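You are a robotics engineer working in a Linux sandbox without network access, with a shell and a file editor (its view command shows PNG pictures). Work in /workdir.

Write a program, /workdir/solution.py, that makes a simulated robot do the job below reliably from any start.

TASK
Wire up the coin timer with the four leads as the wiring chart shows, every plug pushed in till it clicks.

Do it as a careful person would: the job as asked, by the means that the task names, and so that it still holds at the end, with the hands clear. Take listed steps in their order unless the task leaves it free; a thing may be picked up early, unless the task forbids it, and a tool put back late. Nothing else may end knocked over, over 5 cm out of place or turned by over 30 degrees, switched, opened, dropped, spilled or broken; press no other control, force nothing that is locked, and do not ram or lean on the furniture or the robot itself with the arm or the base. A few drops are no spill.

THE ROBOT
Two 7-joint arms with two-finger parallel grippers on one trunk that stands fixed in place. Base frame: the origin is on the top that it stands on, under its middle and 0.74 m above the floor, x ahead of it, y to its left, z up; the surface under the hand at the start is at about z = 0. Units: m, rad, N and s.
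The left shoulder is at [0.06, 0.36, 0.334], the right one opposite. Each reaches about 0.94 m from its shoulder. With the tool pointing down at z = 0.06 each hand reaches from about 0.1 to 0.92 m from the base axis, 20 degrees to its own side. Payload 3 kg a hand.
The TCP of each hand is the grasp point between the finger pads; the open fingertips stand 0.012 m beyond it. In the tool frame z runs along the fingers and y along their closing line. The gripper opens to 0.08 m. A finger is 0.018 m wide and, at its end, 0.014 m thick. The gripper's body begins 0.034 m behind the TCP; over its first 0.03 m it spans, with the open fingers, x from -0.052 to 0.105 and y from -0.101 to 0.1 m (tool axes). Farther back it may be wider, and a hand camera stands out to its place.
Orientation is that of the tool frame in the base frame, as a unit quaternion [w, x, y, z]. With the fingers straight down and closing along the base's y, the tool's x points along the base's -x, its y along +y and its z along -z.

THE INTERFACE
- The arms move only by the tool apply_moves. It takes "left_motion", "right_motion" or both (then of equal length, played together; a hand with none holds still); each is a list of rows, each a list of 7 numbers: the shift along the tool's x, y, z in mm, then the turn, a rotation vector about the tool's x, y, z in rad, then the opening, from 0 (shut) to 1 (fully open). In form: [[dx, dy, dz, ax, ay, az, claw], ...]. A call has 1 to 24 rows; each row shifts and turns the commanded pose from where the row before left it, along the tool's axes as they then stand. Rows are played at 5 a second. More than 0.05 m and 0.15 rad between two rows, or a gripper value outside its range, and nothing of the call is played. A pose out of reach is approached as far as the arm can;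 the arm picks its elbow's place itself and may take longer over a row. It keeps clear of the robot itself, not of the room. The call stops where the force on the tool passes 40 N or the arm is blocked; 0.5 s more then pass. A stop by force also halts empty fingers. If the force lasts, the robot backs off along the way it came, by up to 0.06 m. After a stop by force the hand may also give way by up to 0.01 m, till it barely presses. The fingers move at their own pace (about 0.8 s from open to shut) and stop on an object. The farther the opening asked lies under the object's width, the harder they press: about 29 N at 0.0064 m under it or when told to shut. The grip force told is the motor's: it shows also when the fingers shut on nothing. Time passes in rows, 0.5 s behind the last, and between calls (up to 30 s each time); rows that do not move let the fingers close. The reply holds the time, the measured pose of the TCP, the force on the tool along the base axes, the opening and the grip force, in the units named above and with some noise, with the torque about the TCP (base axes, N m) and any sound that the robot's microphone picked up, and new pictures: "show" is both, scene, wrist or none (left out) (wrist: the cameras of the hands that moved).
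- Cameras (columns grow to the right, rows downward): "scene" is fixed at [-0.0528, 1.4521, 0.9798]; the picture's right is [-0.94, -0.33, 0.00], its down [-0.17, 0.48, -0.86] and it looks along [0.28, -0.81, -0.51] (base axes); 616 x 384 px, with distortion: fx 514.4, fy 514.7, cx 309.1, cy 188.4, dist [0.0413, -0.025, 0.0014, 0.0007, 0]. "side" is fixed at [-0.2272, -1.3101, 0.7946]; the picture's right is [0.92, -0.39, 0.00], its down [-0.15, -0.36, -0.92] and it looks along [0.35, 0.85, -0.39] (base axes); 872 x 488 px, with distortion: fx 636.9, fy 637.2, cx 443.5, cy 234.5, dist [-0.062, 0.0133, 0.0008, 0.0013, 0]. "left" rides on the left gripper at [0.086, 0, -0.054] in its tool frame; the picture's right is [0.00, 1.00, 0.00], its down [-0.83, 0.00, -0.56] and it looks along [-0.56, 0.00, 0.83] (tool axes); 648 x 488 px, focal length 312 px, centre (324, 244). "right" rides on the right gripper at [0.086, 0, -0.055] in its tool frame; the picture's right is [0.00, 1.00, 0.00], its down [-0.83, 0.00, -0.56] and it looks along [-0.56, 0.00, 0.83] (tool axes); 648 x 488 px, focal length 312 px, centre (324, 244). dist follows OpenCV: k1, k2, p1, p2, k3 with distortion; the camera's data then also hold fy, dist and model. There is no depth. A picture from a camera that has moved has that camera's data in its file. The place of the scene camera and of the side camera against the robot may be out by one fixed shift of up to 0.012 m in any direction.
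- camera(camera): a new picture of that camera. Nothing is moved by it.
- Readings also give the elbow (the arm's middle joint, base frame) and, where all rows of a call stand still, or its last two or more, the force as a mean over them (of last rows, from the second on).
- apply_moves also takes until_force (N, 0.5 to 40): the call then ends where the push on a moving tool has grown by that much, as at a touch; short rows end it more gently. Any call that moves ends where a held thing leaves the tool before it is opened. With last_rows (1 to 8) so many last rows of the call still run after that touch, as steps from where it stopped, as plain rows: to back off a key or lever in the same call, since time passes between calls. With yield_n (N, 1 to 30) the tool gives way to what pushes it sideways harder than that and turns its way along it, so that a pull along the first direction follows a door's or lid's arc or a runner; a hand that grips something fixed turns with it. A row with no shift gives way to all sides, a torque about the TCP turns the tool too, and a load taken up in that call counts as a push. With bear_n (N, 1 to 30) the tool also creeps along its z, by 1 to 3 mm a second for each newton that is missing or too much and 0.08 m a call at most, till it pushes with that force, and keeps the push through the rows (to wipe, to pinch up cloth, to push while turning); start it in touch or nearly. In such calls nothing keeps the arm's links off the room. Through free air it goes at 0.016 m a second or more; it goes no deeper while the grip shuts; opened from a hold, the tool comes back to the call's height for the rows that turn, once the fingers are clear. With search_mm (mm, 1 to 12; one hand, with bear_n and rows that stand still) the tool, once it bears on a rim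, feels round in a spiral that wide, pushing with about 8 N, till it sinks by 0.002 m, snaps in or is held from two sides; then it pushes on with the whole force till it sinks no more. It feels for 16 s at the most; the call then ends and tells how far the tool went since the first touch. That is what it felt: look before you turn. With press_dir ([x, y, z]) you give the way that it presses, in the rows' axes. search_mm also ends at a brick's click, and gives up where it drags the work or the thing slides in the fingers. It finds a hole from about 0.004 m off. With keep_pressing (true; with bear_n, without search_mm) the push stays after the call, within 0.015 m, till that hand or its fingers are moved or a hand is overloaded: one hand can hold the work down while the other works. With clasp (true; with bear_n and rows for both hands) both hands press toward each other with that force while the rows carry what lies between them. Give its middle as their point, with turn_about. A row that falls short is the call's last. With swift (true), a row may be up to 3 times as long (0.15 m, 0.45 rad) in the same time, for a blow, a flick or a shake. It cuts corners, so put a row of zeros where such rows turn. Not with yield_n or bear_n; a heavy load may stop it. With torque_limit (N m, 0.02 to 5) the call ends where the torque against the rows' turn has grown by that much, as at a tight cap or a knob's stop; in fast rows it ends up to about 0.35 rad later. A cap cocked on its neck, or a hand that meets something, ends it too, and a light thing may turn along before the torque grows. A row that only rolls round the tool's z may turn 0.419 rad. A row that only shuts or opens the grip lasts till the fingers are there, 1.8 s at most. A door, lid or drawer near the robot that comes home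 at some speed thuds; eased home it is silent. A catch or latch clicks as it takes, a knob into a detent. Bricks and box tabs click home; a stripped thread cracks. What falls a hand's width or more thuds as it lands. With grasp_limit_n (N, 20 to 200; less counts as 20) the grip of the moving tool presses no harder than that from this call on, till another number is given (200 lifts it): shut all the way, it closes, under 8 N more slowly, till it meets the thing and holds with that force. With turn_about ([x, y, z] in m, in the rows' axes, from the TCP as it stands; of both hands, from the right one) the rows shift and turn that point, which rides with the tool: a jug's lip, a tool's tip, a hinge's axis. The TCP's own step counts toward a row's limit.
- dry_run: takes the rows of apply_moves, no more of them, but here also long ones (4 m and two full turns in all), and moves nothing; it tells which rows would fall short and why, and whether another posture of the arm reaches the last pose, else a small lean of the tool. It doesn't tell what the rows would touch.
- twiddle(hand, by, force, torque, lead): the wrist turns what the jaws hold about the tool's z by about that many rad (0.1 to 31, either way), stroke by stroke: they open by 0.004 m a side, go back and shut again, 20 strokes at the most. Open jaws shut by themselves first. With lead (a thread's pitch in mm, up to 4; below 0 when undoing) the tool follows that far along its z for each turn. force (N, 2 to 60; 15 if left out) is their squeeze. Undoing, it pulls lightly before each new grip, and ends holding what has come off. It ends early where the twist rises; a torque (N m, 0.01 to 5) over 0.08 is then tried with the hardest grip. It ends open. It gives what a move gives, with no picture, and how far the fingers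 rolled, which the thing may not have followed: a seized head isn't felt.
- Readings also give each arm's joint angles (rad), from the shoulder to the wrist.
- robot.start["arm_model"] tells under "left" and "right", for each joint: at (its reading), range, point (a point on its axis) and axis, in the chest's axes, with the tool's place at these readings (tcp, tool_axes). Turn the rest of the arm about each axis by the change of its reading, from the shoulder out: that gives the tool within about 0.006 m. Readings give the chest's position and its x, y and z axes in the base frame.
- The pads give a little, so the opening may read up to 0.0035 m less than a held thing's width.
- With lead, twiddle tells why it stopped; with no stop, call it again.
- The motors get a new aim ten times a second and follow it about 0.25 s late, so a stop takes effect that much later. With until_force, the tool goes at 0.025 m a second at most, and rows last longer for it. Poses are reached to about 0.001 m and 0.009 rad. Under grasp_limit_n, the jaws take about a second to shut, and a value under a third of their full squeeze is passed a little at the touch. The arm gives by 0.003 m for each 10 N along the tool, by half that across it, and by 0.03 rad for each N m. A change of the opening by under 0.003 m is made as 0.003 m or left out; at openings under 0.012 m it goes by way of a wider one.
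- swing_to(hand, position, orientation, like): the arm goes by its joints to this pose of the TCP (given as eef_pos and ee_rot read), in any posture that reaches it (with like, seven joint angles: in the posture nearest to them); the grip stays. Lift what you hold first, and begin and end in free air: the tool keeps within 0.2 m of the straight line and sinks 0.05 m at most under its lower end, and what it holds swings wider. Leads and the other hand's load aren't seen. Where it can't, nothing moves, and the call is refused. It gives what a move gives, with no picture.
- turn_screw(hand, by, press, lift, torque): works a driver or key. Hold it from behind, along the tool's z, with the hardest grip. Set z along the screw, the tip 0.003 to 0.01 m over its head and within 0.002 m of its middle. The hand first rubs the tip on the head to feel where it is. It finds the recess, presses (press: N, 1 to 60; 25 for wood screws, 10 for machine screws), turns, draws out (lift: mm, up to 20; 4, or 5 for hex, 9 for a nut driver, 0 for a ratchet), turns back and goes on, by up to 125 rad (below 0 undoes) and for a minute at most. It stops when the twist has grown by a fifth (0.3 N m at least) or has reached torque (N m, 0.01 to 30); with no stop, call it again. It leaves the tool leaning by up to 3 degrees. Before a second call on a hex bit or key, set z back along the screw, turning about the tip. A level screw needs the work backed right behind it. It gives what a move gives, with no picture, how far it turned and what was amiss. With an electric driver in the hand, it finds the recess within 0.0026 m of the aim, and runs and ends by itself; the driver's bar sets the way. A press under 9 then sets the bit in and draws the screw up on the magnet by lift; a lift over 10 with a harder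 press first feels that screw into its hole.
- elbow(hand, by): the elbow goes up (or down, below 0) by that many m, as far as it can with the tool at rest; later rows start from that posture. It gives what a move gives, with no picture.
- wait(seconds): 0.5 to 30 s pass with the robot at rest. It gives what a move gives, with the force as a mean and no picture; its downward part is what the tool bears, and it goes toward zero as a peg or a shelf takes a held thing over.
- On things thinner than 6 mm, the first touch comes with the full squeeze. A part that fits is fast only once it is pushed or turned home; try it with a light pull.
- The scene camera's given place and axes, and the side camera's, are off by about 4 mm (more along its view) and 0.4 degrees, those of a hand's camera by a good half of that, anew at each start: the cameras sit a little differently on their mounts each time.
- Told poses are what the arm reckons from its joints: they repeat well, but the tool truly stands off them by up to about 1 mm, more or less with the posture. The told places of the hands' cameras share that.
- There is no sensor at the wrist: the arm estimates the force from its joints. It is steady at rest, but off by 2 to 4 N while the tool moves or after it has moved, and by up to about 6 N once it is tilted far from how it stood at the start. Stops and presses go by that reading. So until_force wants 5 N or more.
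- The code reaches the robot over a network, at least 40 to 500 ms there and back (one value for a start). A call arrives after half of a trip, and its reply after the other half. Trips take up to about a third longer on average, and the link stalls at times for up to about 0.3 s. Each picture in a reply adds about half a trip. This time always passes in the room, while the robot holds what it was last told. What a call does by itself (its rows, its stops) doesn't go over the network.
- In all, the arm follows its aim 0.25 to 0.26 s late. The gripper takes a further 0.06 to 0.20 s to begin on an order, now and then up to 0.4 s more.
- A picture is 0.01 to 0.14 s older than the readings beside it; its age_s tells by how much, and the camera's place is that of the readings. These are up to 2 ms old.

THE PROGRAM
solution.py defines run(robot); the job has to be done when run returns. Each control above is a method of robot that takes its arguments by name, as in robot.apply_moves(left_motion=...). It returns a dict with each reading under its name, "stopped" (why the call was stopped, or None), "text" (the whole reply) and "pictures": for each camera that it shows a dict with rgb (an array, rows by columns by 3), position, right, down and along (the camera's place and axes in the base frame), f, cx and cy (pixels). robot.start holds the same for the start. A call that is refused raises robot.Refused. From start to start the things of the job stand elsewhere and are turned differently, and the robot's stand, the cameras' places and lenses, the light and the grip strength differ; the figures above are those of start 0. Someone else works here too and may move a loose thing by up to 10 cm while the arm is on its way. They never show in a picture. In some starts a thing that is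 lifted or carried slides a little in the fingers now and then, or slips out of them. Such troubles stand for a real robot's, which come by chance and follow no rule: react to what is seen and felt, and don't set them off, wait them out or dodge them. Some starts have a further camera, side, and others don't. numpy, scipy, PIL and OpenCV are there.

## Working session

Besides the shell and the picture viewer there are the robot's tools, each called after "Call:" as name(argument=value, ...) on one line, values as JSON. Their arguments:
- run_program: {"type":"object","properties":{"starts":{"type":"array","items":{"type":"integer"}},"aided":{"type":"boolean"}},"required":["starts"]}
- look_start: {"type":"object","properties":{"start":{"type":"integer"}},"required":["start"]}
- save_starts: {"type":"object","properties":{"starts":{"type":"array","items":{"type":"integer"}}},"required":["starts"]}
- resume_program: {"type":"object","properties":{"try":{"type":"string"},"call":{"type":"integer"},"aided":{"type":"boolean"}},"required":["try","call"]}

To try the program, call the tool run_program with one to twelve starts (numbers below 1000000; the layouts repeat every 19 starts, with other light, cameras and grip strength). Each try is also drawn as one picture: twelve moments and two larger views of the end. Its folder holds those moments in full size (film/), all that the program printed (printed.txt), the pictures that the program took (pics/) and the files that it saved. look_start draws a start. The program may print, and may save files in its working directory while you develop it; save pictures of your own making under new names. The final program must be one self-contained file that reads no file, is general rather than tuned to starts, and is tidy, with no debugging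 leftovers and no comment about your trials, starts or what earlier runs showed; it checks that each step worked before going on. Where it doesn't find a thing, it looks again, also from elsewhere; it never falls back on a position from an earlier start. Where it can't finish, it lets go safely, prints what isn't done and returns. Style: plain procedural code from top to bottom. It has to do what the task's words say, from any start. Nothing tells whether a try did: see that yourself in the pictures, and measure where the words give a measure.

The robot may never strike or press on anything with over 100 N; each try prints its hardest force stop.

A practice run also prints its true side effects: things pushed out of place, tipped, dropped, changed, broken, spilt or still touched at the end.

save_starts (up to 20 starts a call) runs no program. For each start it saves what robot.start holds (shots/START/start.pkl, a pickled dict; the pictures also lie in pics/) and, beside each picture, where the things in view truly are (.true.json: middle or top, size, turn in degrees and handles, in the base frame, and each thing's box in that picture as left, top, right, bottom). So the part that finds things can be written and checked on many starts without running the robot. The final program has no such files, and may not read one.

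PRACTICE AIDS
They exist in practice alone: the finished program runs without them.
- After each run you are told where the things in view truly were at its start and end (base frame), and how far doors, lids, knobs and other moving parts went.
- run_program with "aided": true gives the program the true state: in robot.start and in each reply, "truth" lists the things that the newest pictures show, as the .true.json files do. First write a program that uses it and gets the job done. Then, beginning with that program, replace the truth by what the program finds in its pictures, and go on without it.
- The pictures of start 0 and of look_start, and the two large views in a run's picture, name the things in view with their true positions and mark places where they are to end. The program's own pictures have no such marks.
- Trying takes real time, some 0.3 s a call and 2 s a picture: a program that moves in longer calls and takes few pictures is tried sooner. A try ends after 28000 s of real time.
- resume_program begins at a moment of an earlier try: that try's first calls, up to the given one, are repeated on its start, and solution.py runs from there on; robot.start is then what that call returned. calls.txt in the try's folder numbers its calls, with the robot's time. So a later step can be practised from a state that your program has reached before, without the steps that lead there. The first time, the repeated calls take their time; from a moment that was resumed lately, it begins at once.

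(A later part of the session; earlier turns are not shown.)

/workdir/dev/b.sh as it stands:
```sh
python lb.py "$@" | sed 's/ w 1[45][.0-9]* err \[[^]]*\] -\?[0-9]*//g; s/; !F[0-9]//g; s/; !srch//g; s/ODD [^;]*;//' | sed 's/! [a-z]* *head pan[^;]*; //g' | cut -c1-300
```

Call:
run_program(starts=[67,73,74,59,69,58,60,62,65,70,72,75], aided=true)

```text
start 67: the program ran to its end; ended at 1659 s after 616 calls; force stops 0; side effects: none; picture: runs/028_start67/film.png
truly, at the start (base frame, m): green lead middle [0.266, 0.387, 0.003]; green plug middle [0.391, 0.376, 0.007], turned -123.0 degrees; green plug middle [0.326, 0.276, 0.007], turned -123.0 degrees; red lead middle [0.26, 0.078, 0.003]; red plug middle [0.326, 0.183, 0.007], turned -61.0 degrees; red plug middle [0.384, 0.078, 0.007], turned -61.0 degrees; blue lead middle [0.274, -0.125, 0.004]; blue plug middle [0.331, -0.014, 0.007], turned -56.0 degrees; blue plug middle [0.397, -0.114, 0.007], turned -56.0 degrees; yellow lead middle [0.247, -0.194, 0.003]; yellow plug middle [0.372, -0.184, 0.007], turned -113.0 degrees; yellow plug middle [0.324, -0.294, 0.007], turned -113.0 degrees; wiring chart middle [0.64, 0.056, 0.163], turned -88.0 degrees; tall bamboo middle [0.365, -0.38, 0.099], turned -55.0 degrees; desk bell middle [0.89, -0.11, 0.031], turned -90.0 degrees
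truly, at the end (base frame, m): green lead middle [0.265, 0.386, 0.003]; green plug middle [0.391, 0.376, 0.007], turned -123.0 degrees; green plug middle [0.323, 0.274, 0.007], turned -123.0 degrees; red lead middle [0.326, 0.21, 0.019]; red plug middle [0.426, 0.305, 0.042], turned -89.0 degrees; red plug middle [0.426, 0.112, 0.042], turned -90.0 degrees; blue lead middle [0.328, -0.135, 0.019]; blue plug middle [0.426, -0.032, 0.042], turned -90.0 degrees; blue plug middle [0.426, -0.225, 0.042], turned -90.0 degrees; yellow lead middle [0.329, 0.121, 0.021]; yellow plug middle [0.428, 0.202, 0.043], turned -90.0 degrees; yellow plug middle [0.428, 0.016, 0.042], turned -90.0 degrees; wiring chart middle [0.64, 0.056, 0.163], turned -88.0 degrees; chestnut jelly bar middle [0.29, 0.69, 0.012], turned -95.0 degrees
Stopped: too many setbacks. Not plugged in: LID LOCK, timer LOCK.

start 73: the program ran to its end; ended at 1031 s after 418 calls; force stops 0; side effects: none; picture: runs/028_start73/film.png
truly, at the start (base frame, m): green lead middle [0.239, 0.275, 0.004]; green plug middle [0.291, 0.389, 0.007], turned -53.0 degrees; green plug middle [0.363, 0.293, 0.007], turned -53.0 degrees; red lead middle [0.219, 0.203, 0.004]; red plug middle [0.341, 0.22, 0.007], turned -110.0 degrees; red plug middle [0.3, 0.108, 0.007], turned -111.0 degrees; blue lead middle [0.28, 0.065, 0.003]; blue plug middle [0.346, 0.17, 0.007], turned -61.0 degrees; blue plug middle [0.404, 0.065, 0.007], turned -61.0 degrees; yellow lead middle [0.189, -0.143, 0.003]; yellow plug middle [0.312, -0.115, 0.007], turned -106.0 degrees; yellow plug middle [0.279, -0.231, 0.007], turned -106.0 degrees; wiring chart middle [0.63, 0.095, 0.163], turned -91.0 degrees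; tall bamboo middle [0.365, -0.33, 0.099], turned -55.0 degrees
truly, at the end (base frame, m): green lead middle [0.325, 0.018, 0.022]; green plug middle [0.428, 0.114, 0.042], turned -90.0 degrees; green plug middle [0.428, -0.072, 0.042], turned -90.0 degrees; red lead middle [0.326, 0.258, 0.02]; red plug middle [0.426, 0.355, 0.042], turned -91.0 degrees; red plug middle [0.426, 0.162, 0.042], turned -91.0 degrees; blue lead middle [0.327, -0.076, 0.019]; blue plug middle [0.426, 0.018, 0.042], turned -91.0 degrees; blue plug middle [0.426, -0.175, 0.043], turned -90.0 degrees; yellow lead middle [0.326, 0.161, 0.02]; yellow plug middle [0.428, 0.252, 0.042], turned -90.0 degrees; yellow plug middle [0.428, 0.066, 0.042], turned -90.0 degrees; wiring chart middle [0.63, 0.095, 0.163], turned -91.0 degrees; chestnut jelly bar middle [0.29, 0.74, 0.012], turned -95.0 degrees
All four leads are plugged in.

start 74: the program ran to its end; ended at 1032 s after 450 calls; force stops 1, the hardest at 40 N; side effects: none; picture: runs/028_start74/film.png
truly, at the start (base frame, m): green lead middle [0.141, 0.167, 0.004]; green plug middle [0.232, 0.251, 0.007], turned -75.0 degrees; green plug middle [0.264, 0.136, 0.007], turned -78.0 degrees; red lead middle [0.222, 0.106, 0.004]; red plug middle [0.337, 0.182, 0.007], turned -80.0 degrees; red plug middle [0.32, 0.062, 0.007], turned -76.0 degrees; blue lead middle [0.19, 0.006, 0.004]; blue plug middle [0.313, -0.006, 0.007], turned -126.0 degrees; blue plug middle [0.246, -0.105, 0.007], turned -126.0 degrees; yellow lead middle [0.181, -0.18, 0.003]; yellow plug middle [0.306, -0.199, 0.007], turned -127.0 degrees; yellow plug middle [0.234, -0.295, 0.007], turned -127.0 degrees; wiring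 chart middle [0.595, 0.107, 0.163], turned -89.0 degrees; desk bell middle [0.84, -0.11, 0.031], turned -90.0 degrees
truly, at the end (base frame, m): green lead middle [0.277, -0.028, 0.017]; green plug middle [0.378, 0.064, 0.042], turned -90.0 degrees; green plug middle [0.378, -0.122, 0.042], turned -90.0 degrees; red lead middle [0.277, 0.205, 0.019]; red plug middle [0.376, 0.305, 0.042], turned -91.0 degrees; red plug middle [0.376, 0.112, 0.042], turned -90.0 degrees; blue lead middle [0.277, -0.13, 0.021]; blue plug middle [0.376, -0.032, 0.042], turned -90.0 degrees; blue plug middle [0.376, -0.225, 0.042], turned -90.0 degrees; yellow lead middle [0.277, 0.112, 0.018]; yellow plug middle [0.378, 0.202, 0.042], turned -90.0 degrees; yellow plug middle [0.378, 0.016, 0.042], turned -90.0 degrees; pine sprig middle [0.318, -0.814, 0.07], turned -90.0 degrees; wiring chart middle [0.595, 0.107, 0.163], turned -89.0 degrees; sprig stand middle [0.28, -0.85, 0.014], turned -90.0 degrees; ornament base middle [0.29, -0.65, 0.034], turned -90.0 degrees
All four leads are plugged in.

start 59: the program ran to its end; ended at 895 s after 394 calls; force stops 0; side effects: none; picture: runs/028_start59/film.png
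truly, at the start (base frame, m): green lead middle [0.28, 0.363, 0.003]; green plug middle [0.377, 0.444, 0.007], turned -79.0 degrees; green plug middle [0.401, 0.326, 0.007], turned -79.0 degrees; red lead middle [0.218, 0.161, 0.004]; red plug middle [0.327, 0.208, 0.007], turned -98.0 degrees; red plug middle [0.326, 0.086, 0.007], turned -101.0 degrees; blue lead middle [0.26, 0.06, 0.003]; blue plug middle [0.345, 0.154, 0.007], turned -72.0 degrees; blue plug middle [0.38, 0.039, 0.007], turned -72.0 degrees; yellow lead middle [0.287, -0.085, 0.003]; yellow plug middle [0.404, -0.038, 0.007], turned -97.0 degrees; yellow plug middle [0.39, -0.157, 0.007], turned -97.0 degrees; wiring chart middle [0.615, 0.005, 0.163], turned -90.0 degrees; desk bell middle [0.89, -0.06, 0.031], turned -90.0 degrees
truly, at the end (base frame, m): green lead middle [0.326, 0.021, 0.018]; green plug middle [0.428, 0.114, 0.042], turned -90.0 degrees; green plug middle [0.428, -0.072, 0.042], turned -90.0 degrees; red lead middle [0.326, 0.259, 0.02]; red plug middle [0.426, 0.355, 0.042], turned -91.0 degrees; red plug middle [0.426, 0.162, 0.042], turned -90.0 degrees; blue lead middle [0.327, -0.078, 0.019]; blue plug middle [0.426, 0.018, 0.042], turned -90.0 degrees; blue plug middle [0.426, -0.175, 0.043], turned -90.0 degrees; yellow lead middle [0.326, 0.158, 0.02]; yellow plug middle [0.428, 0.252, 0.042], turned -90.0 degrees; yellow plug middle [0.428, 0.066, 0.042], turned -90.0 degrees; wiring chart middle [0.615, 0.005, 0.163], turned -90.0 degrees; chestnut jelly bar middle [0.29, 0.74, 0.012], turned -95.0 degrees
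All four leads are plugged in.

start 69: the program ran to its end; ended at 791 s after 337 calls; force stops 0; side effects: none; picture: runs/028_start69/film.png
truly, at the start (base frame, m): green lead middle [0.269, 0.354, 0.003]; green plug middle [0.321, 0.469, 0.007], turned -53.0 degrees; green plug middle [0.393, 0.373, 0.007], turned -53.0 degrees; red lead middle [0.248, 0.146, 0.003]; red plug middle [0.367, 0.182, 0.007], turned -102.0 degrees; red plug middle [0.342, 0.065, 0.007], turned -105.0 degrees; blue lead middle [0.262, 0.076, 0.004]; blue plug middle [0.381, 0.114, 0.007], turned -101.0 degrees; blue plug middle [0.357, -0.003, 0.007], turned -101.0 degrees; yellow lead middle [0.169, -0.131, 0.003]; yellow plug middle [0.269, -0.054, 0.007], turned -81.0 degrees; yellow plug middle [0.288, -0.172, 0.007], turned -81.0 degrees; wiring chart middle [0.639, 0.099, 0.163], turned -88.0 degrees; tall bamboo middle [0.365, -0.28, 0.099], turned -55.0 degrees
truly, at the end (base frame, m): green lead middle [0.327, 0.07, 0.018]; green plug middle [0.428, 0.164, 0.042], turned -90.0 degrees; green plug middle [0.428, -0.022, 0.042], turned -90.0 degrees; red lead middle [0.327, 0.31, 0.019]; red plug middle [0.426, 0.405, 0.042], turned -90.0 degrees; red plug middle [0.426, 0.212, 0.042], turned -90.0 degrees; blue lead middle [0.326, -0.029, 0.021]; blue plug middle [0.426, 0.068, 0.042], turned -89.0 degrees; blue plug middle [0.426, -0.126, 0.042], turned -89.0 degrees; yellow lead middle [0.326, 0.208, 0.02]; yellow plug middle [0.428, 0.302, 0.042], turned -90.0 degrees; yellow plug middle [0.428, 0.116, 0.042], turned -90.0 degrees; wiring chart middle [0.639, 0.099, 0.163], turned -88.0 degrees; chestnut jelly bar middle [0.29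, 0.79, 0.012], turned -95.0 degrees
All four leads are plugged in.

start 58: the program ran to its end; ended at 810 s after 373 calls; force stops 0; side effects: none; picture: runs/028_start58/film.png
truly, at the start (base frame, m): green lead middle [0.281, 0.301, 0.004]; green plug middle [0.407, 0.3, 0.007], turned -119.0 degrees; green plug middle [0.349, 0.195, 0.007], turned -119.0 degrees; red lead middle [0.27, 0.242, 0.003]; red plug middle [0.394, 0.248, 0.007], turned -116.0 degrees; red plug middle [0.341, 0.14, 0.007], turned -116.0 degrees; blue lead middle [0.26, 0.023, 0.003]; blue plug middle [0.368, 0.085, 0.007], turned -89.0 degrees; blue plug middle [0.37, -0.035, 0.007], turned -89.0 degrees; yellow lead middle [0.21, -0.127, 0.003]; yellow plug middle [0.336, -0.13, 0.007], turned -120.0 degrees; yellow plug middle [0.276, -0.234, 0.007], turned -120.0 degrees; wiring chart middle [0.627, 0.124, 0.163], turned -92.0 degrees; tall bamboo middle [0.365, -0.33, 0.099], turned -55.0 degrees
truly, at the end (base frame, m): green lead middle [0.326, 0.021, 0.02]; green plug middle [0.428, 0.114, 0.042], turned -90.0 degrees; green plug middle [0.428, -0.072, 0.042], turned -90.0 degrees; red lead middle [0.327, 0.259, 0.019]; red plug middle [0.426, 0.355, 0.043], turned -91.0 degrees; red plug middle [0.426, 0.162, 0.042], turned -90.0 degrees; blue lead middle [0.326, -0.079, 0.02]; blue plug middle [0.426, 0.018, 0.042], turned -90.0 degrees; blue plug middle [0.426, -0.175, 0.042], turned -90.0 degrees; yellow lead middle [0.326, 0.16, 0.021]; yellow plug middle [0.428, 0.252, 0.042], turned -90.0 degrees; yellow plug middle [0.428, 0.066, 0.042], turned -90.0 degrees; wiring chart middle [0.627, 0.124, 0.163], turned -92.0 degrees
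All four leads are plugged in.

start 60: the program ran to its end; ended at 1033 s after 430 calls; force stops 0; side effects: none; picture: runs/028_start60/film.png
truly, at the start (base frame, m): green lead middle [0.259, 0.208, 0.003]; green plug middle [0.351, 0.292, 0.007], turned -76.0 degrees; green plug middle [0.382, 0.176, 0.007], turned -77.0 degrees; red lead middle [0.229, 0.168, 0.004]; red plug middle [0.337, 0.231, 0.007], turned -89.0 degrees; red plug middle [0.339, 0.111, 0.007], turned -89.0 degrees; blue lead middle [0.285, -0.011, 0.003]; blue plug middle [0.377, 0.072, 0.007], turned -80.0 degrees; blue plug middle [0.405, -0.046, 0.007], turned -77.0 degrees; yellow lead middle [0.256, -0.016, 0.004]; yellow plug middle [0.377, 0.0, 0.007], turned -115.0 degrees; yellow plug middle [0.339, -0.117, 0.007], turned -113.0 degrees; wiring chart middle [0.641, 0.117, 0.163], turned -89.0 degrees; desk bell middle [0.89, -0.06, 0.031], turned -90.0 degrees; tall bamboo middle [0.365, -0.33, 0.099], turned -55.0 degrees
truly, at the end (base frame, m): green lead middle [0.326, 0.022, 0.019]; green plug middle [0.428, 0.114, 0.042], turned -90.0 degrees; green plug middle [0.428, -0.072, 0.042], turned -90.0 degrees; red lead middle [0.327, 0.259, 0.018]; red plug middle [0.426, 0.355, 0.042], turned -91.0 degrees; red plug middle [0.426, 0.163, 0.042], turned -92.0 degrees; blue lead middle [0.326, -0.079, 0.02]; blue plug middle [0.426, 0.018, 0.042], turned -90.0 degrees; blue plug middle [0.426, -0.175, 0.042], turned -89.0 degrees; yellow lead middle [0.326, 0.16, 0.02]; yellow plug middle [0.428, 0.252, 0.042], turned -90.0 degrees; yellow plug middle [0.428, 0.066, 0.042], turned -90.0 degrees; pine sprig middle [0.368, -0.764, 0.07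], turned -90.0 degrees; wiring chart middle [0.641, 0.117, 0.163], turned -89.0 degrees; sprig stand middle [0.33, -0.8, 0.014], turned -90.0 degrees
All four leads are plugged in.

start 62: the program ran to its end; ended at 950 s after 413 calls; force stops 0; side effects: none; picture: runs/028_start62/film.png
truly, at the start (base frame, m): green lead middle [0.236, 0.408, 0.004]; green plug middle [0.339, 0.48, 0.007], turned -84.0 degrees; green plug middle [0.352, 0.361, 0.007], turned -82.0 degrees; red lead middle [0.27, 0.309, 0.004]; red plug middle [0.393, 0.317, 0.007], turned -116.0 degrees; red plug middle [0.343, 0.207, 0.007], turned -116.0 degrees; blue lead middle [0.288, 0.232, 0.003]; blue plug middle [0.412, 0.224, 0.007], turned -123.0 degrees; blue plug middle [0.347, 0.123, 0.007], turned -123.0 degrees; yellow lead middle [0.265, -0.077, 0.003]; yellow plug middle [0.311, 0.04, 0.007], turned -50.0 degrees; yellow plug middle [0.388, -0.052, 0.007], turned -50.0 degrees; wiring chart middle [0.629, 0.153, 0.163], turned -89.0 degrees
truly, at the end (base frame, m): green lead middle [0.326, 0.071, 0.021]; green plug middle [0.428, 0.164, 0.042], turned -90.0 degrees; green plug middle [0.428, -0.022, 0.042], turned -90.0 degrees; red lead middle [0.326, 0.309, 0.02]; red plug middle [0.426, 0.405, 0.042], turned -90.0 degrees; red plug middle [0.426, 0.212, 0.042], turned -90.0 degrees; blue lead middle [0.327, -0.027, 0.018]; blue plug middle [0.426, 0.068, 0.042], turned -89.0 degrees; blue plug middle [0.426, -0.125, 0.042], turned -89.0 degrees; yellow lead middle [0.326, 0.21, 0.019]; yellow plug middle [0.428, 0.302, 0.042], turned -90.0 degrees; yellow plug middle [0.428, 0.116, 0.042], turned -90.0 degrees; wiring chart middle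 [0.629, 0.153, 0.163], turned -89.0 degrees; pine sprig middle [0.368, -0.714, 0.07], turned -90.0 degrees; sprig stand middle [0.33, -0.75, 0.014], turned -90.0 degrees
All four leads are plugged in.

start 65: the program ran to its end; ended at 922 s after 364 calls; force stops 0; side effects: none; picture: runs/028_start65/film.png
truly, at the start (base frame, m): green lead middle [0.279, 0.432, 0.003]; green plug middle [0.385, 0.5, 0.007], turned -86.0 degrees; green plug middle [0.394, 0.38, 0.007], turned -86.0 degrees; red lead middle [0.283, 0.183, 0.004]; red plug middle [0.392, 0.223, 0.007], turned -93.0 degrees; red plug middle [0.387, 0.103, 0.007], turned -93.0 degrees; blue lead middle [0.281, 0.07, 0.003]; blue plug middle [0.385, 0.139, 0.007], turned -85.0 degrees; blue plug middle [0.394, 0.019, 0.007], turned -85.0 degrees; yellow lead middle [0.187, 0.046, 0.003]; yellow plug middle [0.294, 0.112, 0.007], turned -88.0 degrees; yellow plug middle [0.301, -0.008, 0.007], turned -87.0 degrees; wiring chart middle [0.637, 0.134, 0.163], turned -92.0 degrees; tall bamboo middle [0.365, -0.23, 0.099], turned -55.0 degrees; purple kale rosette middle [0.29, -0.245, 0.044], turned -90.0 degrees; short bamboo middle [0.365, -0.285, 0.069], turned -140.0 degrees
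truly, at the end (base frame, m): green lead middle [0.325, 0.12, 0.021]; green plug middle [0.428, 0.214, 0.042], turned -90.0 degrees; green plug middle [0.428, 0.028, 0.042], turned -90.0 degrees; red lead middle [0.327, 0.369, 0.02]; red plug middle [0.426, 0.455, 0.042], turned -90.0 degrees; red plug middle [0.426, 0.262, 0.042], turned -91.0 degrees; blue lead middle [0.326, 0.022, 0.02]; blue plug middle [0.426, 0.118, 0.042], turned -90.0 degrees; blue plug middle [0.426, -0.075, 0.042], turned -91.0 degrees; yellow lead middle [0.329, 0.261, 0.019]; yellow plug middle [0.428, 0.352, 0.042], turned -91.0 degrees; yellow plug middle [0.428, 0.166, 0.042], turned -90.0 degrees; wiring chart middle [0.637, 0.134, 0.163], turned -92.0 degrees; chestnut jelly bar middle [0.29, 0.84, 0.012], turned -95.0 degrees
All four leads are plugged in.

start 70: the program ran to its end; ended at 1072 s after 440 calls; force stops 0; side effects: none; picture: runs/028_start70/film.png
truly, at the start (base frame, m): green lead middle [0.274, 0.387, 0.003]; green plug middle [0.363, 0.476, 0.007], turned -73.0 degrees; green plug middle [0.397, 0.361, 0.007], turned -73.0 degrees; red lead middle [0.263, 0.213, 0.003]; red plug middle [0.359, 0.292, 0.007], turned -80.0 degrees; red plug middle [0.38, 0.174, 0.007], turned -80.0 degrees; blue lead middle [0.237, 0.14, 0.004]; blue plug middle [0.317, 0.233, 0.007], turned -70.0 degrees; blue plug middle [0.362, 0.122, 0.007], turned -69.0 degrees; yellow lead middle [0.195, -0.078, 0.003]; yellow plug middle [0.31, -0.028, 0.007], turned -95.0 degrees; yellow plug middle [0.3, -0.148, 0.007], turned -95.0 degrees; wiring chart middle [0.634, 0.126, 0.163], turned -95.0 degrees; tall bamboo middle [0.365, -0.28, 0.099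], turned -55.0 degrees; short bamboo middle [0.365, -0.335, 0.069], turned -140.0 degrees; purple kale rosette middle [0.29, -0.295, 0.044], turned -90.0 degrees
truly, at the end (base frame, m): green lead middle [0.326, 0.072, 0.02]; green plug middle [0.428, 0.164, 0.042], turned -90.0 degrees; green plug middle [0.428, -0.022, 0.042], turned -91.0 degrees; red lead middle [0.327, 0.31, 0.019]; red plug middle [0.426, 0.405, 0.042], turned -91.0 degrees; red plug middle [0.426, 0.212, 0.042], turned -90.0 degrees; blue lead middle [0.327, -0.028, 0.019]; blue plug middle [0.426, 0.068, 0.042], turned -90.0 degrees; blue plug middle [0.426, -0.125, 0.042], turned -91.0 degrees; yellow lead middle [0.325, 0.211, 0.021]; yellow plug middle [0.428, 0.302, 0.042], turned -90.0 degrees; yellow plug middle [0.428, 0.116, 0.042], turned -91.0 degrees; wiring chart middle [0.634, 0.126, 0.163], turned -95.0 degrees; chestnut jelly bar middle [0.29, 0.79, 0.012], turned -95.0 degrees
All four leads are plugged in.

start 72: the program ran to its end; ended at 803 s after 378 calls; force stops 0; side effects: none; picture: runs/028_start72/film.png
truly, at the start (base frame, m): green lead middle [0.232, 0.359, 0.003]; green plug middle [0.357, 0.341, 0.007], turned -127.0 degrees; green plug middle [0.285, 0.245, 0.007], turned -127.0 degrees; red lead middle [0.298, 0.21, 0.003]; red plug middle [0.409, 0.265, 0.007], turned -93.0 degrees; red plug middle [0.403, 0.145, 0.007], turned -93.0 degrees; blue lead middle [0.222, 0.029, 0.003]; blue plug middle [0.319, 0.107, 0.007], turned -80.0 degrees; blue plug middle [0.34, -0.011, 0.007], turned -80.0 degrees; yellow lead middle [0.202, -0.143, 0.003]; yellow plug middle [0.292, -0.055, 0.007], turned -74.0 degrees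; yellow plug middle [0.325, -0.17, 0.007], turned -74.0 degrees; wiring chart middle [0.639, 0.14, 0.163], turned -91.0 degrees; tall bamboo middle [0.365, -0.28, 0.099], turned -55.0 degrees
truly, at the end (base frame, m): green lead middle [0.327, 0.072, 0.018]; green plug middle [0.428, 0.164, 0.042], turned -90.0 degrees; green plug middle [0.428, -0.022, 0.042], turned -90.0 degrees; red lead middle [0.326, 0.309, 0.02]; red plug middle [0.426, 0.405, 0.042], turned -90.0 degrees; red plug middle [0.426, 0.212, 0.042], turned -90.0 degrees; blue lead middle [0.326, -0.029, 0.02]; blue plug middle [0.426, 0.068, 0.042], turned -90.0 degrees; blue plug middle [0.426, -0.125, 0.042], turned -90.0 degrees; yellow lead middle [0.327, 0.206, 0.019]; yellow plug middle [0.428, 0.302, 0.042], turned -90.0 degrees; yellow plug middle [0.428, 0.116, 0.042], turned -90.0 degrees; wiring chart middle [0.639, 0.14, 0.163], turned -91.0 degrees; pine sprig middle [0.368, -0.714, 0.07], turned -90.0 degrees; sprig stand middle [0.33, -0.75, 0.014], turned -90.0 degrees
All four leads are plugged in.

start 75: the program ran to its end; ended at 1117 s after 462 calls; force stops 0; side effects: none; picture: runs/028_start75/film.png
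truly, at the start (base frame, m): green lead middle [0.29, 0.436, 0.003]; green plug middle [0.403, 0.489, 0.007], turned -93.0 degrees; green plug middle [0.396, 0.369, 0.007], turned -93.0 degrees; red lead middle [0.273, 0.036, 0.004]; red plug middle [0.321, 0.146, 0.007], turned -54.0 degrees; red plug middle [0.4, 0.055, 0.007], turned -56.0 degrees; blue lead middle [0.268, 0.02, 0.003]; blue plug middle [0.361, 0.109, 0.007], turned -71.0 degrees; blue plug middle [0.385, -0.01, 0.007], turned -74.0 degrees; yellow lead middle [0.277, -0.111, 0.003]; yellow plug middle [0.402, -0.105, 0.007], turned -116.0 degrees; yellow plug middle [0.35, -0.213, 0.007], turned -116.0 degrees; wiring chart middle [0.636, 0.121, 0.163], turned -95.0 degrees
truly, at the end (base frame, m): green lead middle [0.326, 0.07, 0.02]; green plug middle [0.428, 0.164, 0.042], turned -90.0 degrees; green plug middle [0.428, -0.022, 0.042], turned -90.0 degrees; red lead middle [0.327, 0.31, 0.018]; red plug middle [0.426, 0.405, 0.042], turned -90.0 degrees; red plug middle [0.426, 0.212, 0.042], turned -90.0 degrees; blue lead middle [0.328, -0.029, 0.018]; blue plug middle [0.426, 0.068, 0.042], turned -89.0 degrees; blue plug middle [0.426, -0.125, 0.042], turned -89.0 degrees; yellow lead middle [0.325, 0.209, 0.021]; yellow plug middle [0.428, 0.302, 0.042], turned -90.0 degrees; yellow plug middle [0.428, 0.116, 0.042], turned -90.0 degrees; pine sprig middle [0.368, -0.714, 0.07], turned -90.0 degrees; wiring chart middle [0.636, 0.121, 0.163], turned -95.0 degrees; sprig stand middle [0.33, -0.75, 0.014], turned -90.0 degrees
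All four leads are plugged in.
```

```bash
cd /workdir/dev; sh b.sh 67 028 | cut -c1-250
```

```text
/workdir/runs/028_start67
rig 438.0 42.0 [-2.7 -2.0 4.0] [0.5 1.2 -0.8]; rolls; 
@14 h0 rL[114 144 30] rR[56 38 28] yL[71 -223 -23] yR[119 -332 -24] gL[48 340 -32] gR[117 241 -32] bL[110 -55 34] bR[43 -155 32] rgby; P16.7 yL(150,-250); yL l l10 sh ; 
@34 h0 yL[137 -254 -33] rgby; P17.3 bL; bL l l30 ; OK; 
@52 h1 yL[120 -232 -27] gyrb; P20.0 bR(100,-150); bR l sk-12 l30 sh ; 
@68 h1 yL[135 -205 -21] bR[96 -154 12] gbyr; P14.5 rL(150,163)~(175,50); rL r l10 sh ; 
@92 h1 rL[148 167 -10] rR[174 52 -18] gbyr; P14.6 rR(150,12); rR r l10 sh ; 
@107 h1 rR[148 14 -4] gbyr; P14.8 rR(200,50); rR r l10 sh ; 
@123 h1 rR[201 53 2] gbyr; P15.7 rL(75,213); rL r l10 sh ; 
@139 h1 rL[72 217 -3] rR[189 45 -42] gbyr; P17.9 rR(150,125); rR r l10 sh ; 
@155 h1 rR[147 128 0] gbyr; P17.1 rR(175,0); rR r l10 sh ; 
@172 h1 rR[172 -1 -36] gbyr; P16.9 rL(150,200)~(175,50); rL r l10 sh ; 
@190 h1 rL[147 205 -6] rR[169 53 -24] gbyr; P18.2 rR(200,12); rR r l10 sh ; 
@205 h1 rR[199 14 -21] gbyr; P19.6 rR; rR l l30 ; OK; 
@229 h2 rL[136 199 24] gbyr; P19.2 yL(200,-213); yL l l10 sh ; 
@250 h2 yL[177 -216 -20] yR[152 -304 -24] bR[132 -213 -24] gbry; P19.9 yL(150,-88); yL l l10 sh ; 
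@266 h2 yL[149 -90 21] yR[151 -301 -38] bR[151 -206 -50] gybr; P18.2 rL; rL r l30 ; OK; 
@295 h3 gybr; P13.2 bR; bR l l30 ; OK; 
@324 h4 gyrb; P9.0 yL(75,125)~(125,12); yL l l10 sh ; 
@343 h4 yL[73 125 -5] yR[123 36 -26] grby;  P6.6 yR; yR r l30 ; OK; 
@367 h5 yL[71 124 24] grby; P5.7 yL; yL r l30 ; OK; 
@387 h6 grby; P8.4 gL(100,-50)~(125,-162); No; P9.4 gR(50,-162)~(125,-50); gR r l10 None w 26.1 line None No; False; 
@397 h6 grby; P6.7 gR(50,-162)~(125,-50); gR r l10 None w 26.1 line None No; False; 
@407 h6 grby; P8.2 gR(50,-162)~(125,-50); gR r sk12 l10 None w 29.3 line None No; False; 
@417 h6 grby; P8.4 gL(100,-50)~(125,-162); No; P9.6 gL(125,50)~(150,-62); No; P10.9 gL(50,25)~(125,-125); No; P12.0 gL(150,-75)~(175,-188); No; P13.4 gL(150,-12)~(175,-162); No; P14.4 gR(50,-162)~(125,-50); !dry rt: row 2, 3, 4, 5, 6 (row 2: the arm 
@433 h6 grby; P8.4 gL(100,-50)~(125,-162); No; P9.6 gL(125,50)~(150,-62); No; P10.9 gL(50,25)~(125,-125); No; P12.0 gL(150,-75)~(175,-188); No; P13.4 gL(150,-12)~(175,-162); No; P15.4 gL(100,200)~(125,50); No; P15.7 gR(50,-162)~(125,-50); !dry rt: ro
@447 h6 grby; P8.4 gL(100,-50)~(125,-162); No; P9.6 gL(125,50)~(150,-62); No; P10.9 gL(50,25)~(125,-125); No; P12.0 gL(150,-75)~(175,-188); No; P12.7 gR(50,-162)~(125,-50); gR r sk12 l10 None w 29.3 line None No; False; 
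@457 h6 grby; P8.4 gL(100,-50)~(125,-162); No; P9.6 gL(125,50)~(150,-62); No; P10.9 gL(50,25)~(125,-125); No; P12.0 gL(150,-75)~(175,-188); No; P13.4 gL(150,-12)~(175,-162); No; P14.2 gR(50,-162)~(125,-50); !dry rt: row 2, 3, 4, 5, 6 (row 2: the arm 
@473 h6 grby; P8.4 gL(100,-50)~(125,-162); No; P9.6 gL(125,50)~(150,-62); No; P10.9 gL(50,25)~(125,-125); No; P12.0 gL(150,-75)~(175,-188); No; P13.4 gL(150,-12)~(175,-162); No; P15.4 gL(100,200)~(125,50); No; P16.4 gL(125,300)~(150,150); No; P17.5 g
@495 h6 grby; P8.4 gL(100,-50)~(125,-162); No; P9.6 gL(125,50)~(150,-62); No; P10.9 gL(50,25)~(125,-125); No; P12.0 gL(150,-75)~(175,-188); No; P13.4 gL(150,-12)~(175,-162); No; P15.4 gL(100,200)~(125,50); No; P16.4 gL(125,300)~(150,150); No; P17.2 g
@508 h6 grby; P8.4 gL(100,-50)~(125,-162); No; P9.6 gL(125,50)~(150,-62); No; P10.9 gL(50,25)~(125,-125); No; P12.0 gL(150,-75)~(175,-188); No; P13.4 gL(150,-12)~(175,-162); No; P15.4 gL(100,200)~(125,50); No; P16.4 gL(125,300)~(150,150); No; P17.5 g
@524 h6 grby; P8.4 gL(100,-50)~(125,-162); No; P9.6 gL(125,50)~(150,-62); No; P10.9 gL(50,25)~(125,-125); No; P12.0 gL(150,-75)~(175,-188); No; P13.4 gL(150,-12)~(175,-162); No; P15.4 gL(100,200)~(125,50); No; P16.4 gL(125,300)~(150,150); No; P17.5 g
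@540 h6 grby; P8.4 gL(100,-50)~(125,-162); No; P9.6 gL(125,50)~(150,-62); No; P10.9 gL(50,25)~(125,-125); No; P12.0 gL(150,-75)~(175,-188); No; P13.4 gL(150,-12)~(175,-162); No; P15.4 gL(100,200)~(125,50); No; P16.4 gL(125,300)~(150,150); No; P17.5 g
@554 h6 grby; P8.4 gL(100,-50)~(125,-162); No; P9.6 gL(125,50)~(150,-62); No; P10.9 gL(50,25)~(125,-125); No; P12.0 gL(150,-75)~(175,-188); No; P13.4 gL(150,-12)~(175,-162); No; P15.4 gL(100,200)~(125,50); No; P16.4 gL(125,300)~(150,150); No; P17.5 g
@558 h6 grby; P7.9 gL(125,-50)~(150,-200); No; P9.1 gL(50,25)~(125,-125); No; P10.2 gL(125,62)~(150,-50); No; P11.9 gL(175,-88)~(200,-200); No; P13.1 gL(150,0)~(175,-150); No; P14.2 gL(75,-50)~(125,-162); No; P15.9 gL(100,200)~(125,50); No; P16.9 gL(
@572 h6 grby; P8.4 gL(100,-50)~(125,-162); No; P9.6 gL(125,50)~(150,-62); No; P10.9 gL(50,25)~(125,-125); No; P12.0 gL(150,-75)~(175,-188); No; P13.4 gL(150,-12)~(175,-162); No; P15.4 gL(100,200)~(125,50); No; P16.4 gL(125,300)~(150,150); No; P17.5 g
@582 h6 grby; P8.4 gL(100,-50)~(125,-162); No; P9.6 gL(125,50)~(150,-62); No; P10.9 gL(50,25)~(125,-125); No; P12.0 gL(150,-75)~(175,-188); No; P13.4 gL(150,-12)~(175,-162); No; P15.4 gL(100,200)~(125,50); No; P16.4 gL(125,300)~(150,150); No; P17.5 g
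@593 h6 grby; P7.9 gL(125,-50)~(150,-200); No; P9.1 gL(50,25)~(125,-125); No; P10.2 gL(125,62)~(150,-50); No; P11.9 gL(175,-88)~(200,-200); No; P13.1 gL(150,0)~(175,-150); No; P14.2 gL(75,-50)~(125,-162); No; P15.9 gL(100,200)~(125,50); No; P16.9 gL(
@605 h6 grby; P8.4 gL(100,-50)~(125,-162); No; P9.6 gL(125,50)~(150,-62); No; P10.9 gL(50,25)~(125,-125); No; P12.0 gL(150,-75)~(175,-188); No; P13.4 gL(150,-12)~(175,-162); No; P15.4 gL(100,200)~(125,50); No; P16.4 gL(125,300)~(150,150); No; P17.5 g
@609 h6 grby; P7.4 gL(125,-50)~(150,-200); No; P8.6 gL(50,25)~(125,-125); No; P9.7 gL(125,62)~(150,-50); No; P11.4 gL(175,-88)~(200,-200); No; P12.6 gL(150,0)~(175,-150); No; P14.0 gL(75,-50)~(125,-162); No; P15.4 gL(100,200)~(125,50); No; P16.4 gL(1
@611 h6 grby; P8.4 gL(100,-50)~(125,-162); No; P9.6 gL(125,50)~(150,-62); No; P10.9 gL(50,25)~(125,-125); No; P12.0 gL(150,-75)~(175,-188); No; P13.6 gL(150,-12)~(175,-162); No; P15.3 gL(125,288)~(150,138); No; P16.4 gL(100,200)~(125,50); No; P17.5 g
@613 h6 grby; P8.4 gL(100,-50)~(125,-162); No; P9.6 gL(125,50)~(150,-62); No; P10.9 gL(50,25)~(125,-125); No; P12.0 gL(150,-75)~(175,-188); No; P13.4 gL(150,-12)~(175,-162); No; P15.4 gL(100,200)~(125,50); No; P16.4 gL(125,300)~(150,150); No; P17.5 g
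```

```bash
cd /workdir/dev; grep -v "plan\|LIFT.*None\|STEP.*None" ../runs/028_start67/log.txt | awk '{n=substr($2,2)+0; if(n>=387 && n<=500) print}' | cut -c1-220; python - <<'EOF'
import glob,cv2,numpy as np
d='/workdir/runs/028_start67'
calls=[int(l.split()[0]) for l in open(d+'/calls.txt') if 'camera' in l]
pics=[f for f in sorted(glob.glob(d+'/pics/*.png')) if not f.split('/')[-1].startswith('000')]
sel=[(c,f) for c,f in zip(calls,pics) if 388<=c<=418][:6];print(sel)
ims=[cv2.imread(f) for c,f in sel]
cv2.imwrite('s.png',np.vstack([np.hstack(ims[:3]),np.hstack(ims[3:])]))
EOF
```

```text
 974 #391 SURVEY@387 home 6 gL[48 340 -32] gR[120 239 -31] / stack grby r>y:3 r>g:27 y>r:29 g>r:7
 986 #397   pick gR r sk0 l10 None w 26.1 line None (g [118 234 -33] z7 90 14)
 986 #397 LIFT gR [50 -162 0] [125 -50 0] False
 993 #401 SURVEY@397 home 6 gL[48 340 -32] gR[120 239 -31] / stack grby r>y:5 r>g:28 y>r:29 g>r:6
1003 #407   pick gR r sk0 l10 None w 26.1 line None (g [118 234 -33] z7 90 14)
1003 #407 LIFT gR [50 -162 0] [125 -50 0] False
1010 #411 SURVEY@407 home 6 gL[48 340 -32] gR[120 239 -32] / stack grby r>y:5 r>g:28 y>r:30 g>r:5
1020 #417   pick gR r sk12 l10 None w 29.3 line None (g [118 234 -33] z7 90 14)
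1020 #417 LIFT gR [50 -162 0] [125 -50 0] False
1027 #421 SURVEY@417 home 6 gL[48 340 -32] gR[119 239 -31] / stack grby r>y:6 r>g:27 y>r:30 g>r:6
1041 #424   !dry rt: row 2, 3, 4, 5, 6 (row 2: the arm would meet the robot's body; short by 0.005 m and 0.0 rad; another 
1042 #426   !dry rt: row 2, 3, 4, 5, 6 (row 2: the arm would meet the robot's body; short by 0.007 m and 0.0 rad; another 
1044 #428   !dry rt: row 2, 3, 4, 5, 6 (row 2: the arm would meet the robot's body; short by 0.007 m and 0.0 rad; another 
1044 #428 TUG gR None
1053 #433   pick gR r sk12 l10 None w 29.3 line None (g [118 234 -33] z7 90 14)
1053 #433 LIFT gR [125 -50 0] [150 62 0] False
1059 #437 SURVEY@433 home 6 gL[48 340 -32] gR[120 239 -31] / stack grby r>y:3 r>g:29 y>r:29 g>r:5
1073 #440   !dry rt: row 2, 3, 4, 5, 6 (row 2: the arm would meet the robot's body; short by 0.007 m and 0.0 rad; another 
1074 #442   !dry rt: row 2, 3, 4, 5, 6 (row 2: the arm would meet the robot's body; short by 0.007 m and 0.0 rad; another 
1074 #442 TUG gR None
1082 #447   pick gR r sk0 l10 None w 26.1 line None (g [118 234 -33] z7 90 14)
1082 #447 LIFT gR [50 -162 0] [125 -50 0] False
1089 #451 SURVEY@447 home 6 gL[48 340 -32] gR[119 239 -31] / stack grby r>y:4 r>g:30 y>r:31 g>r:6
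1106 #457   pick gR r sk12 l10 None w 29.3 line None (g [118 234 -33] z7 90 14)
1106 #457 LIFT gR [50 -162 0] [125 -50 0] False
1113 #461 SURVEY@457 home 6 gL[48 340 -32] gR[119 239 -31] / stack grby r>y:4 r>g:29 y>r:31 g>r:7
1126 #464   !dry rt: row 2, 3, 4, 5, 6 (row 2: the arm would meet the robot's body; short by 0.007 m and 0.0 rad; another 
1128 #466   !dry rt: row 2, 3, 4, 5, 6 (row 2: the arm would meet the robot's body; short by 0.007 m and 0.0 rad; another 
1130 #468   !dry rt: row 2, 3 (row 2: the arm would meet the robot's body; short by 0.007 m and 0.0 rad; another posture o
1130 #468 TUG gR None
1137 #473   pick gR r sk12 l10 None w 29.3 line None (g [118 234 -33] z7 90 14)
1137 #473 LIFT gR [50 -162 0] [125 -50 0] False
1143 #477 SURVEY@473 home 6 gL[49 340 -32] gR[120 239 -31] / stack grby r>y:5 r>g:30 y>r:30 g>r:6
1163 #480   !dry rt: row 2, 3, 4, 5, 6 (row 2: the arm would meet the robot's body; short by 0.007 m and 0.0 rad; another 
1165 #482   !dry rt: row 2, 3, 4, 5, 6 (row 2: the arm would meet the robot's body; short by 0.007 m and 0.0 rad; another 
1166 #484   !dry rt: row 2, 3, 4, 5, 6 (row 2: the arm would meet the robot's body; short by 0.007 m and 0.0 rad; another 
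1166 #484 TUG gR None
1170 #486   !dry rt: row 2, 3, 4, 5, 6 (row 2: the arm would meet the robot's body; short by 0.007 m and 0.0 rad; another 
1172 #488   !dry rt: row 2, 3, 4, 5, 6 (row 2: the arm would meet the robot's body; short by 0.007 m and 0.0 rad; another 
1174 #490   !dry rt: row 2, 3, 4, 5, 6 (row 2: the arm would meet the robot's body; short by 0.007 m and 0.0 rad; another 
1174 #490 TUG gR None
1181 #495   pick gR r sk12 l0 None w 29.3 line None (g [118 234 -33] z7 90 14)
1181 #495 LIFT gR [125 -50 0] [150 62 0] False
1186 #498 SURVEY@495 home 6 gL[48 340 -32] gR[120 240 -31] / stack grby r>y:4 r>g:25 y>r:30 g>r:6
[(391, '/workdir/runs/028_start67/pics/443_right.png'), (395, '/workdir/runs/028_start67/pics/448_right.png'), (397, '/workdir/runs/028_start67/pics/450_right.png'), (401, '/workdir/runs/028_start67/pics/454_right.png'), (405, '/workdir/runs/028_start67/pics/458_right.png'), (407, '/workdir/runs/028_start67/pics/460_right.png')]
```

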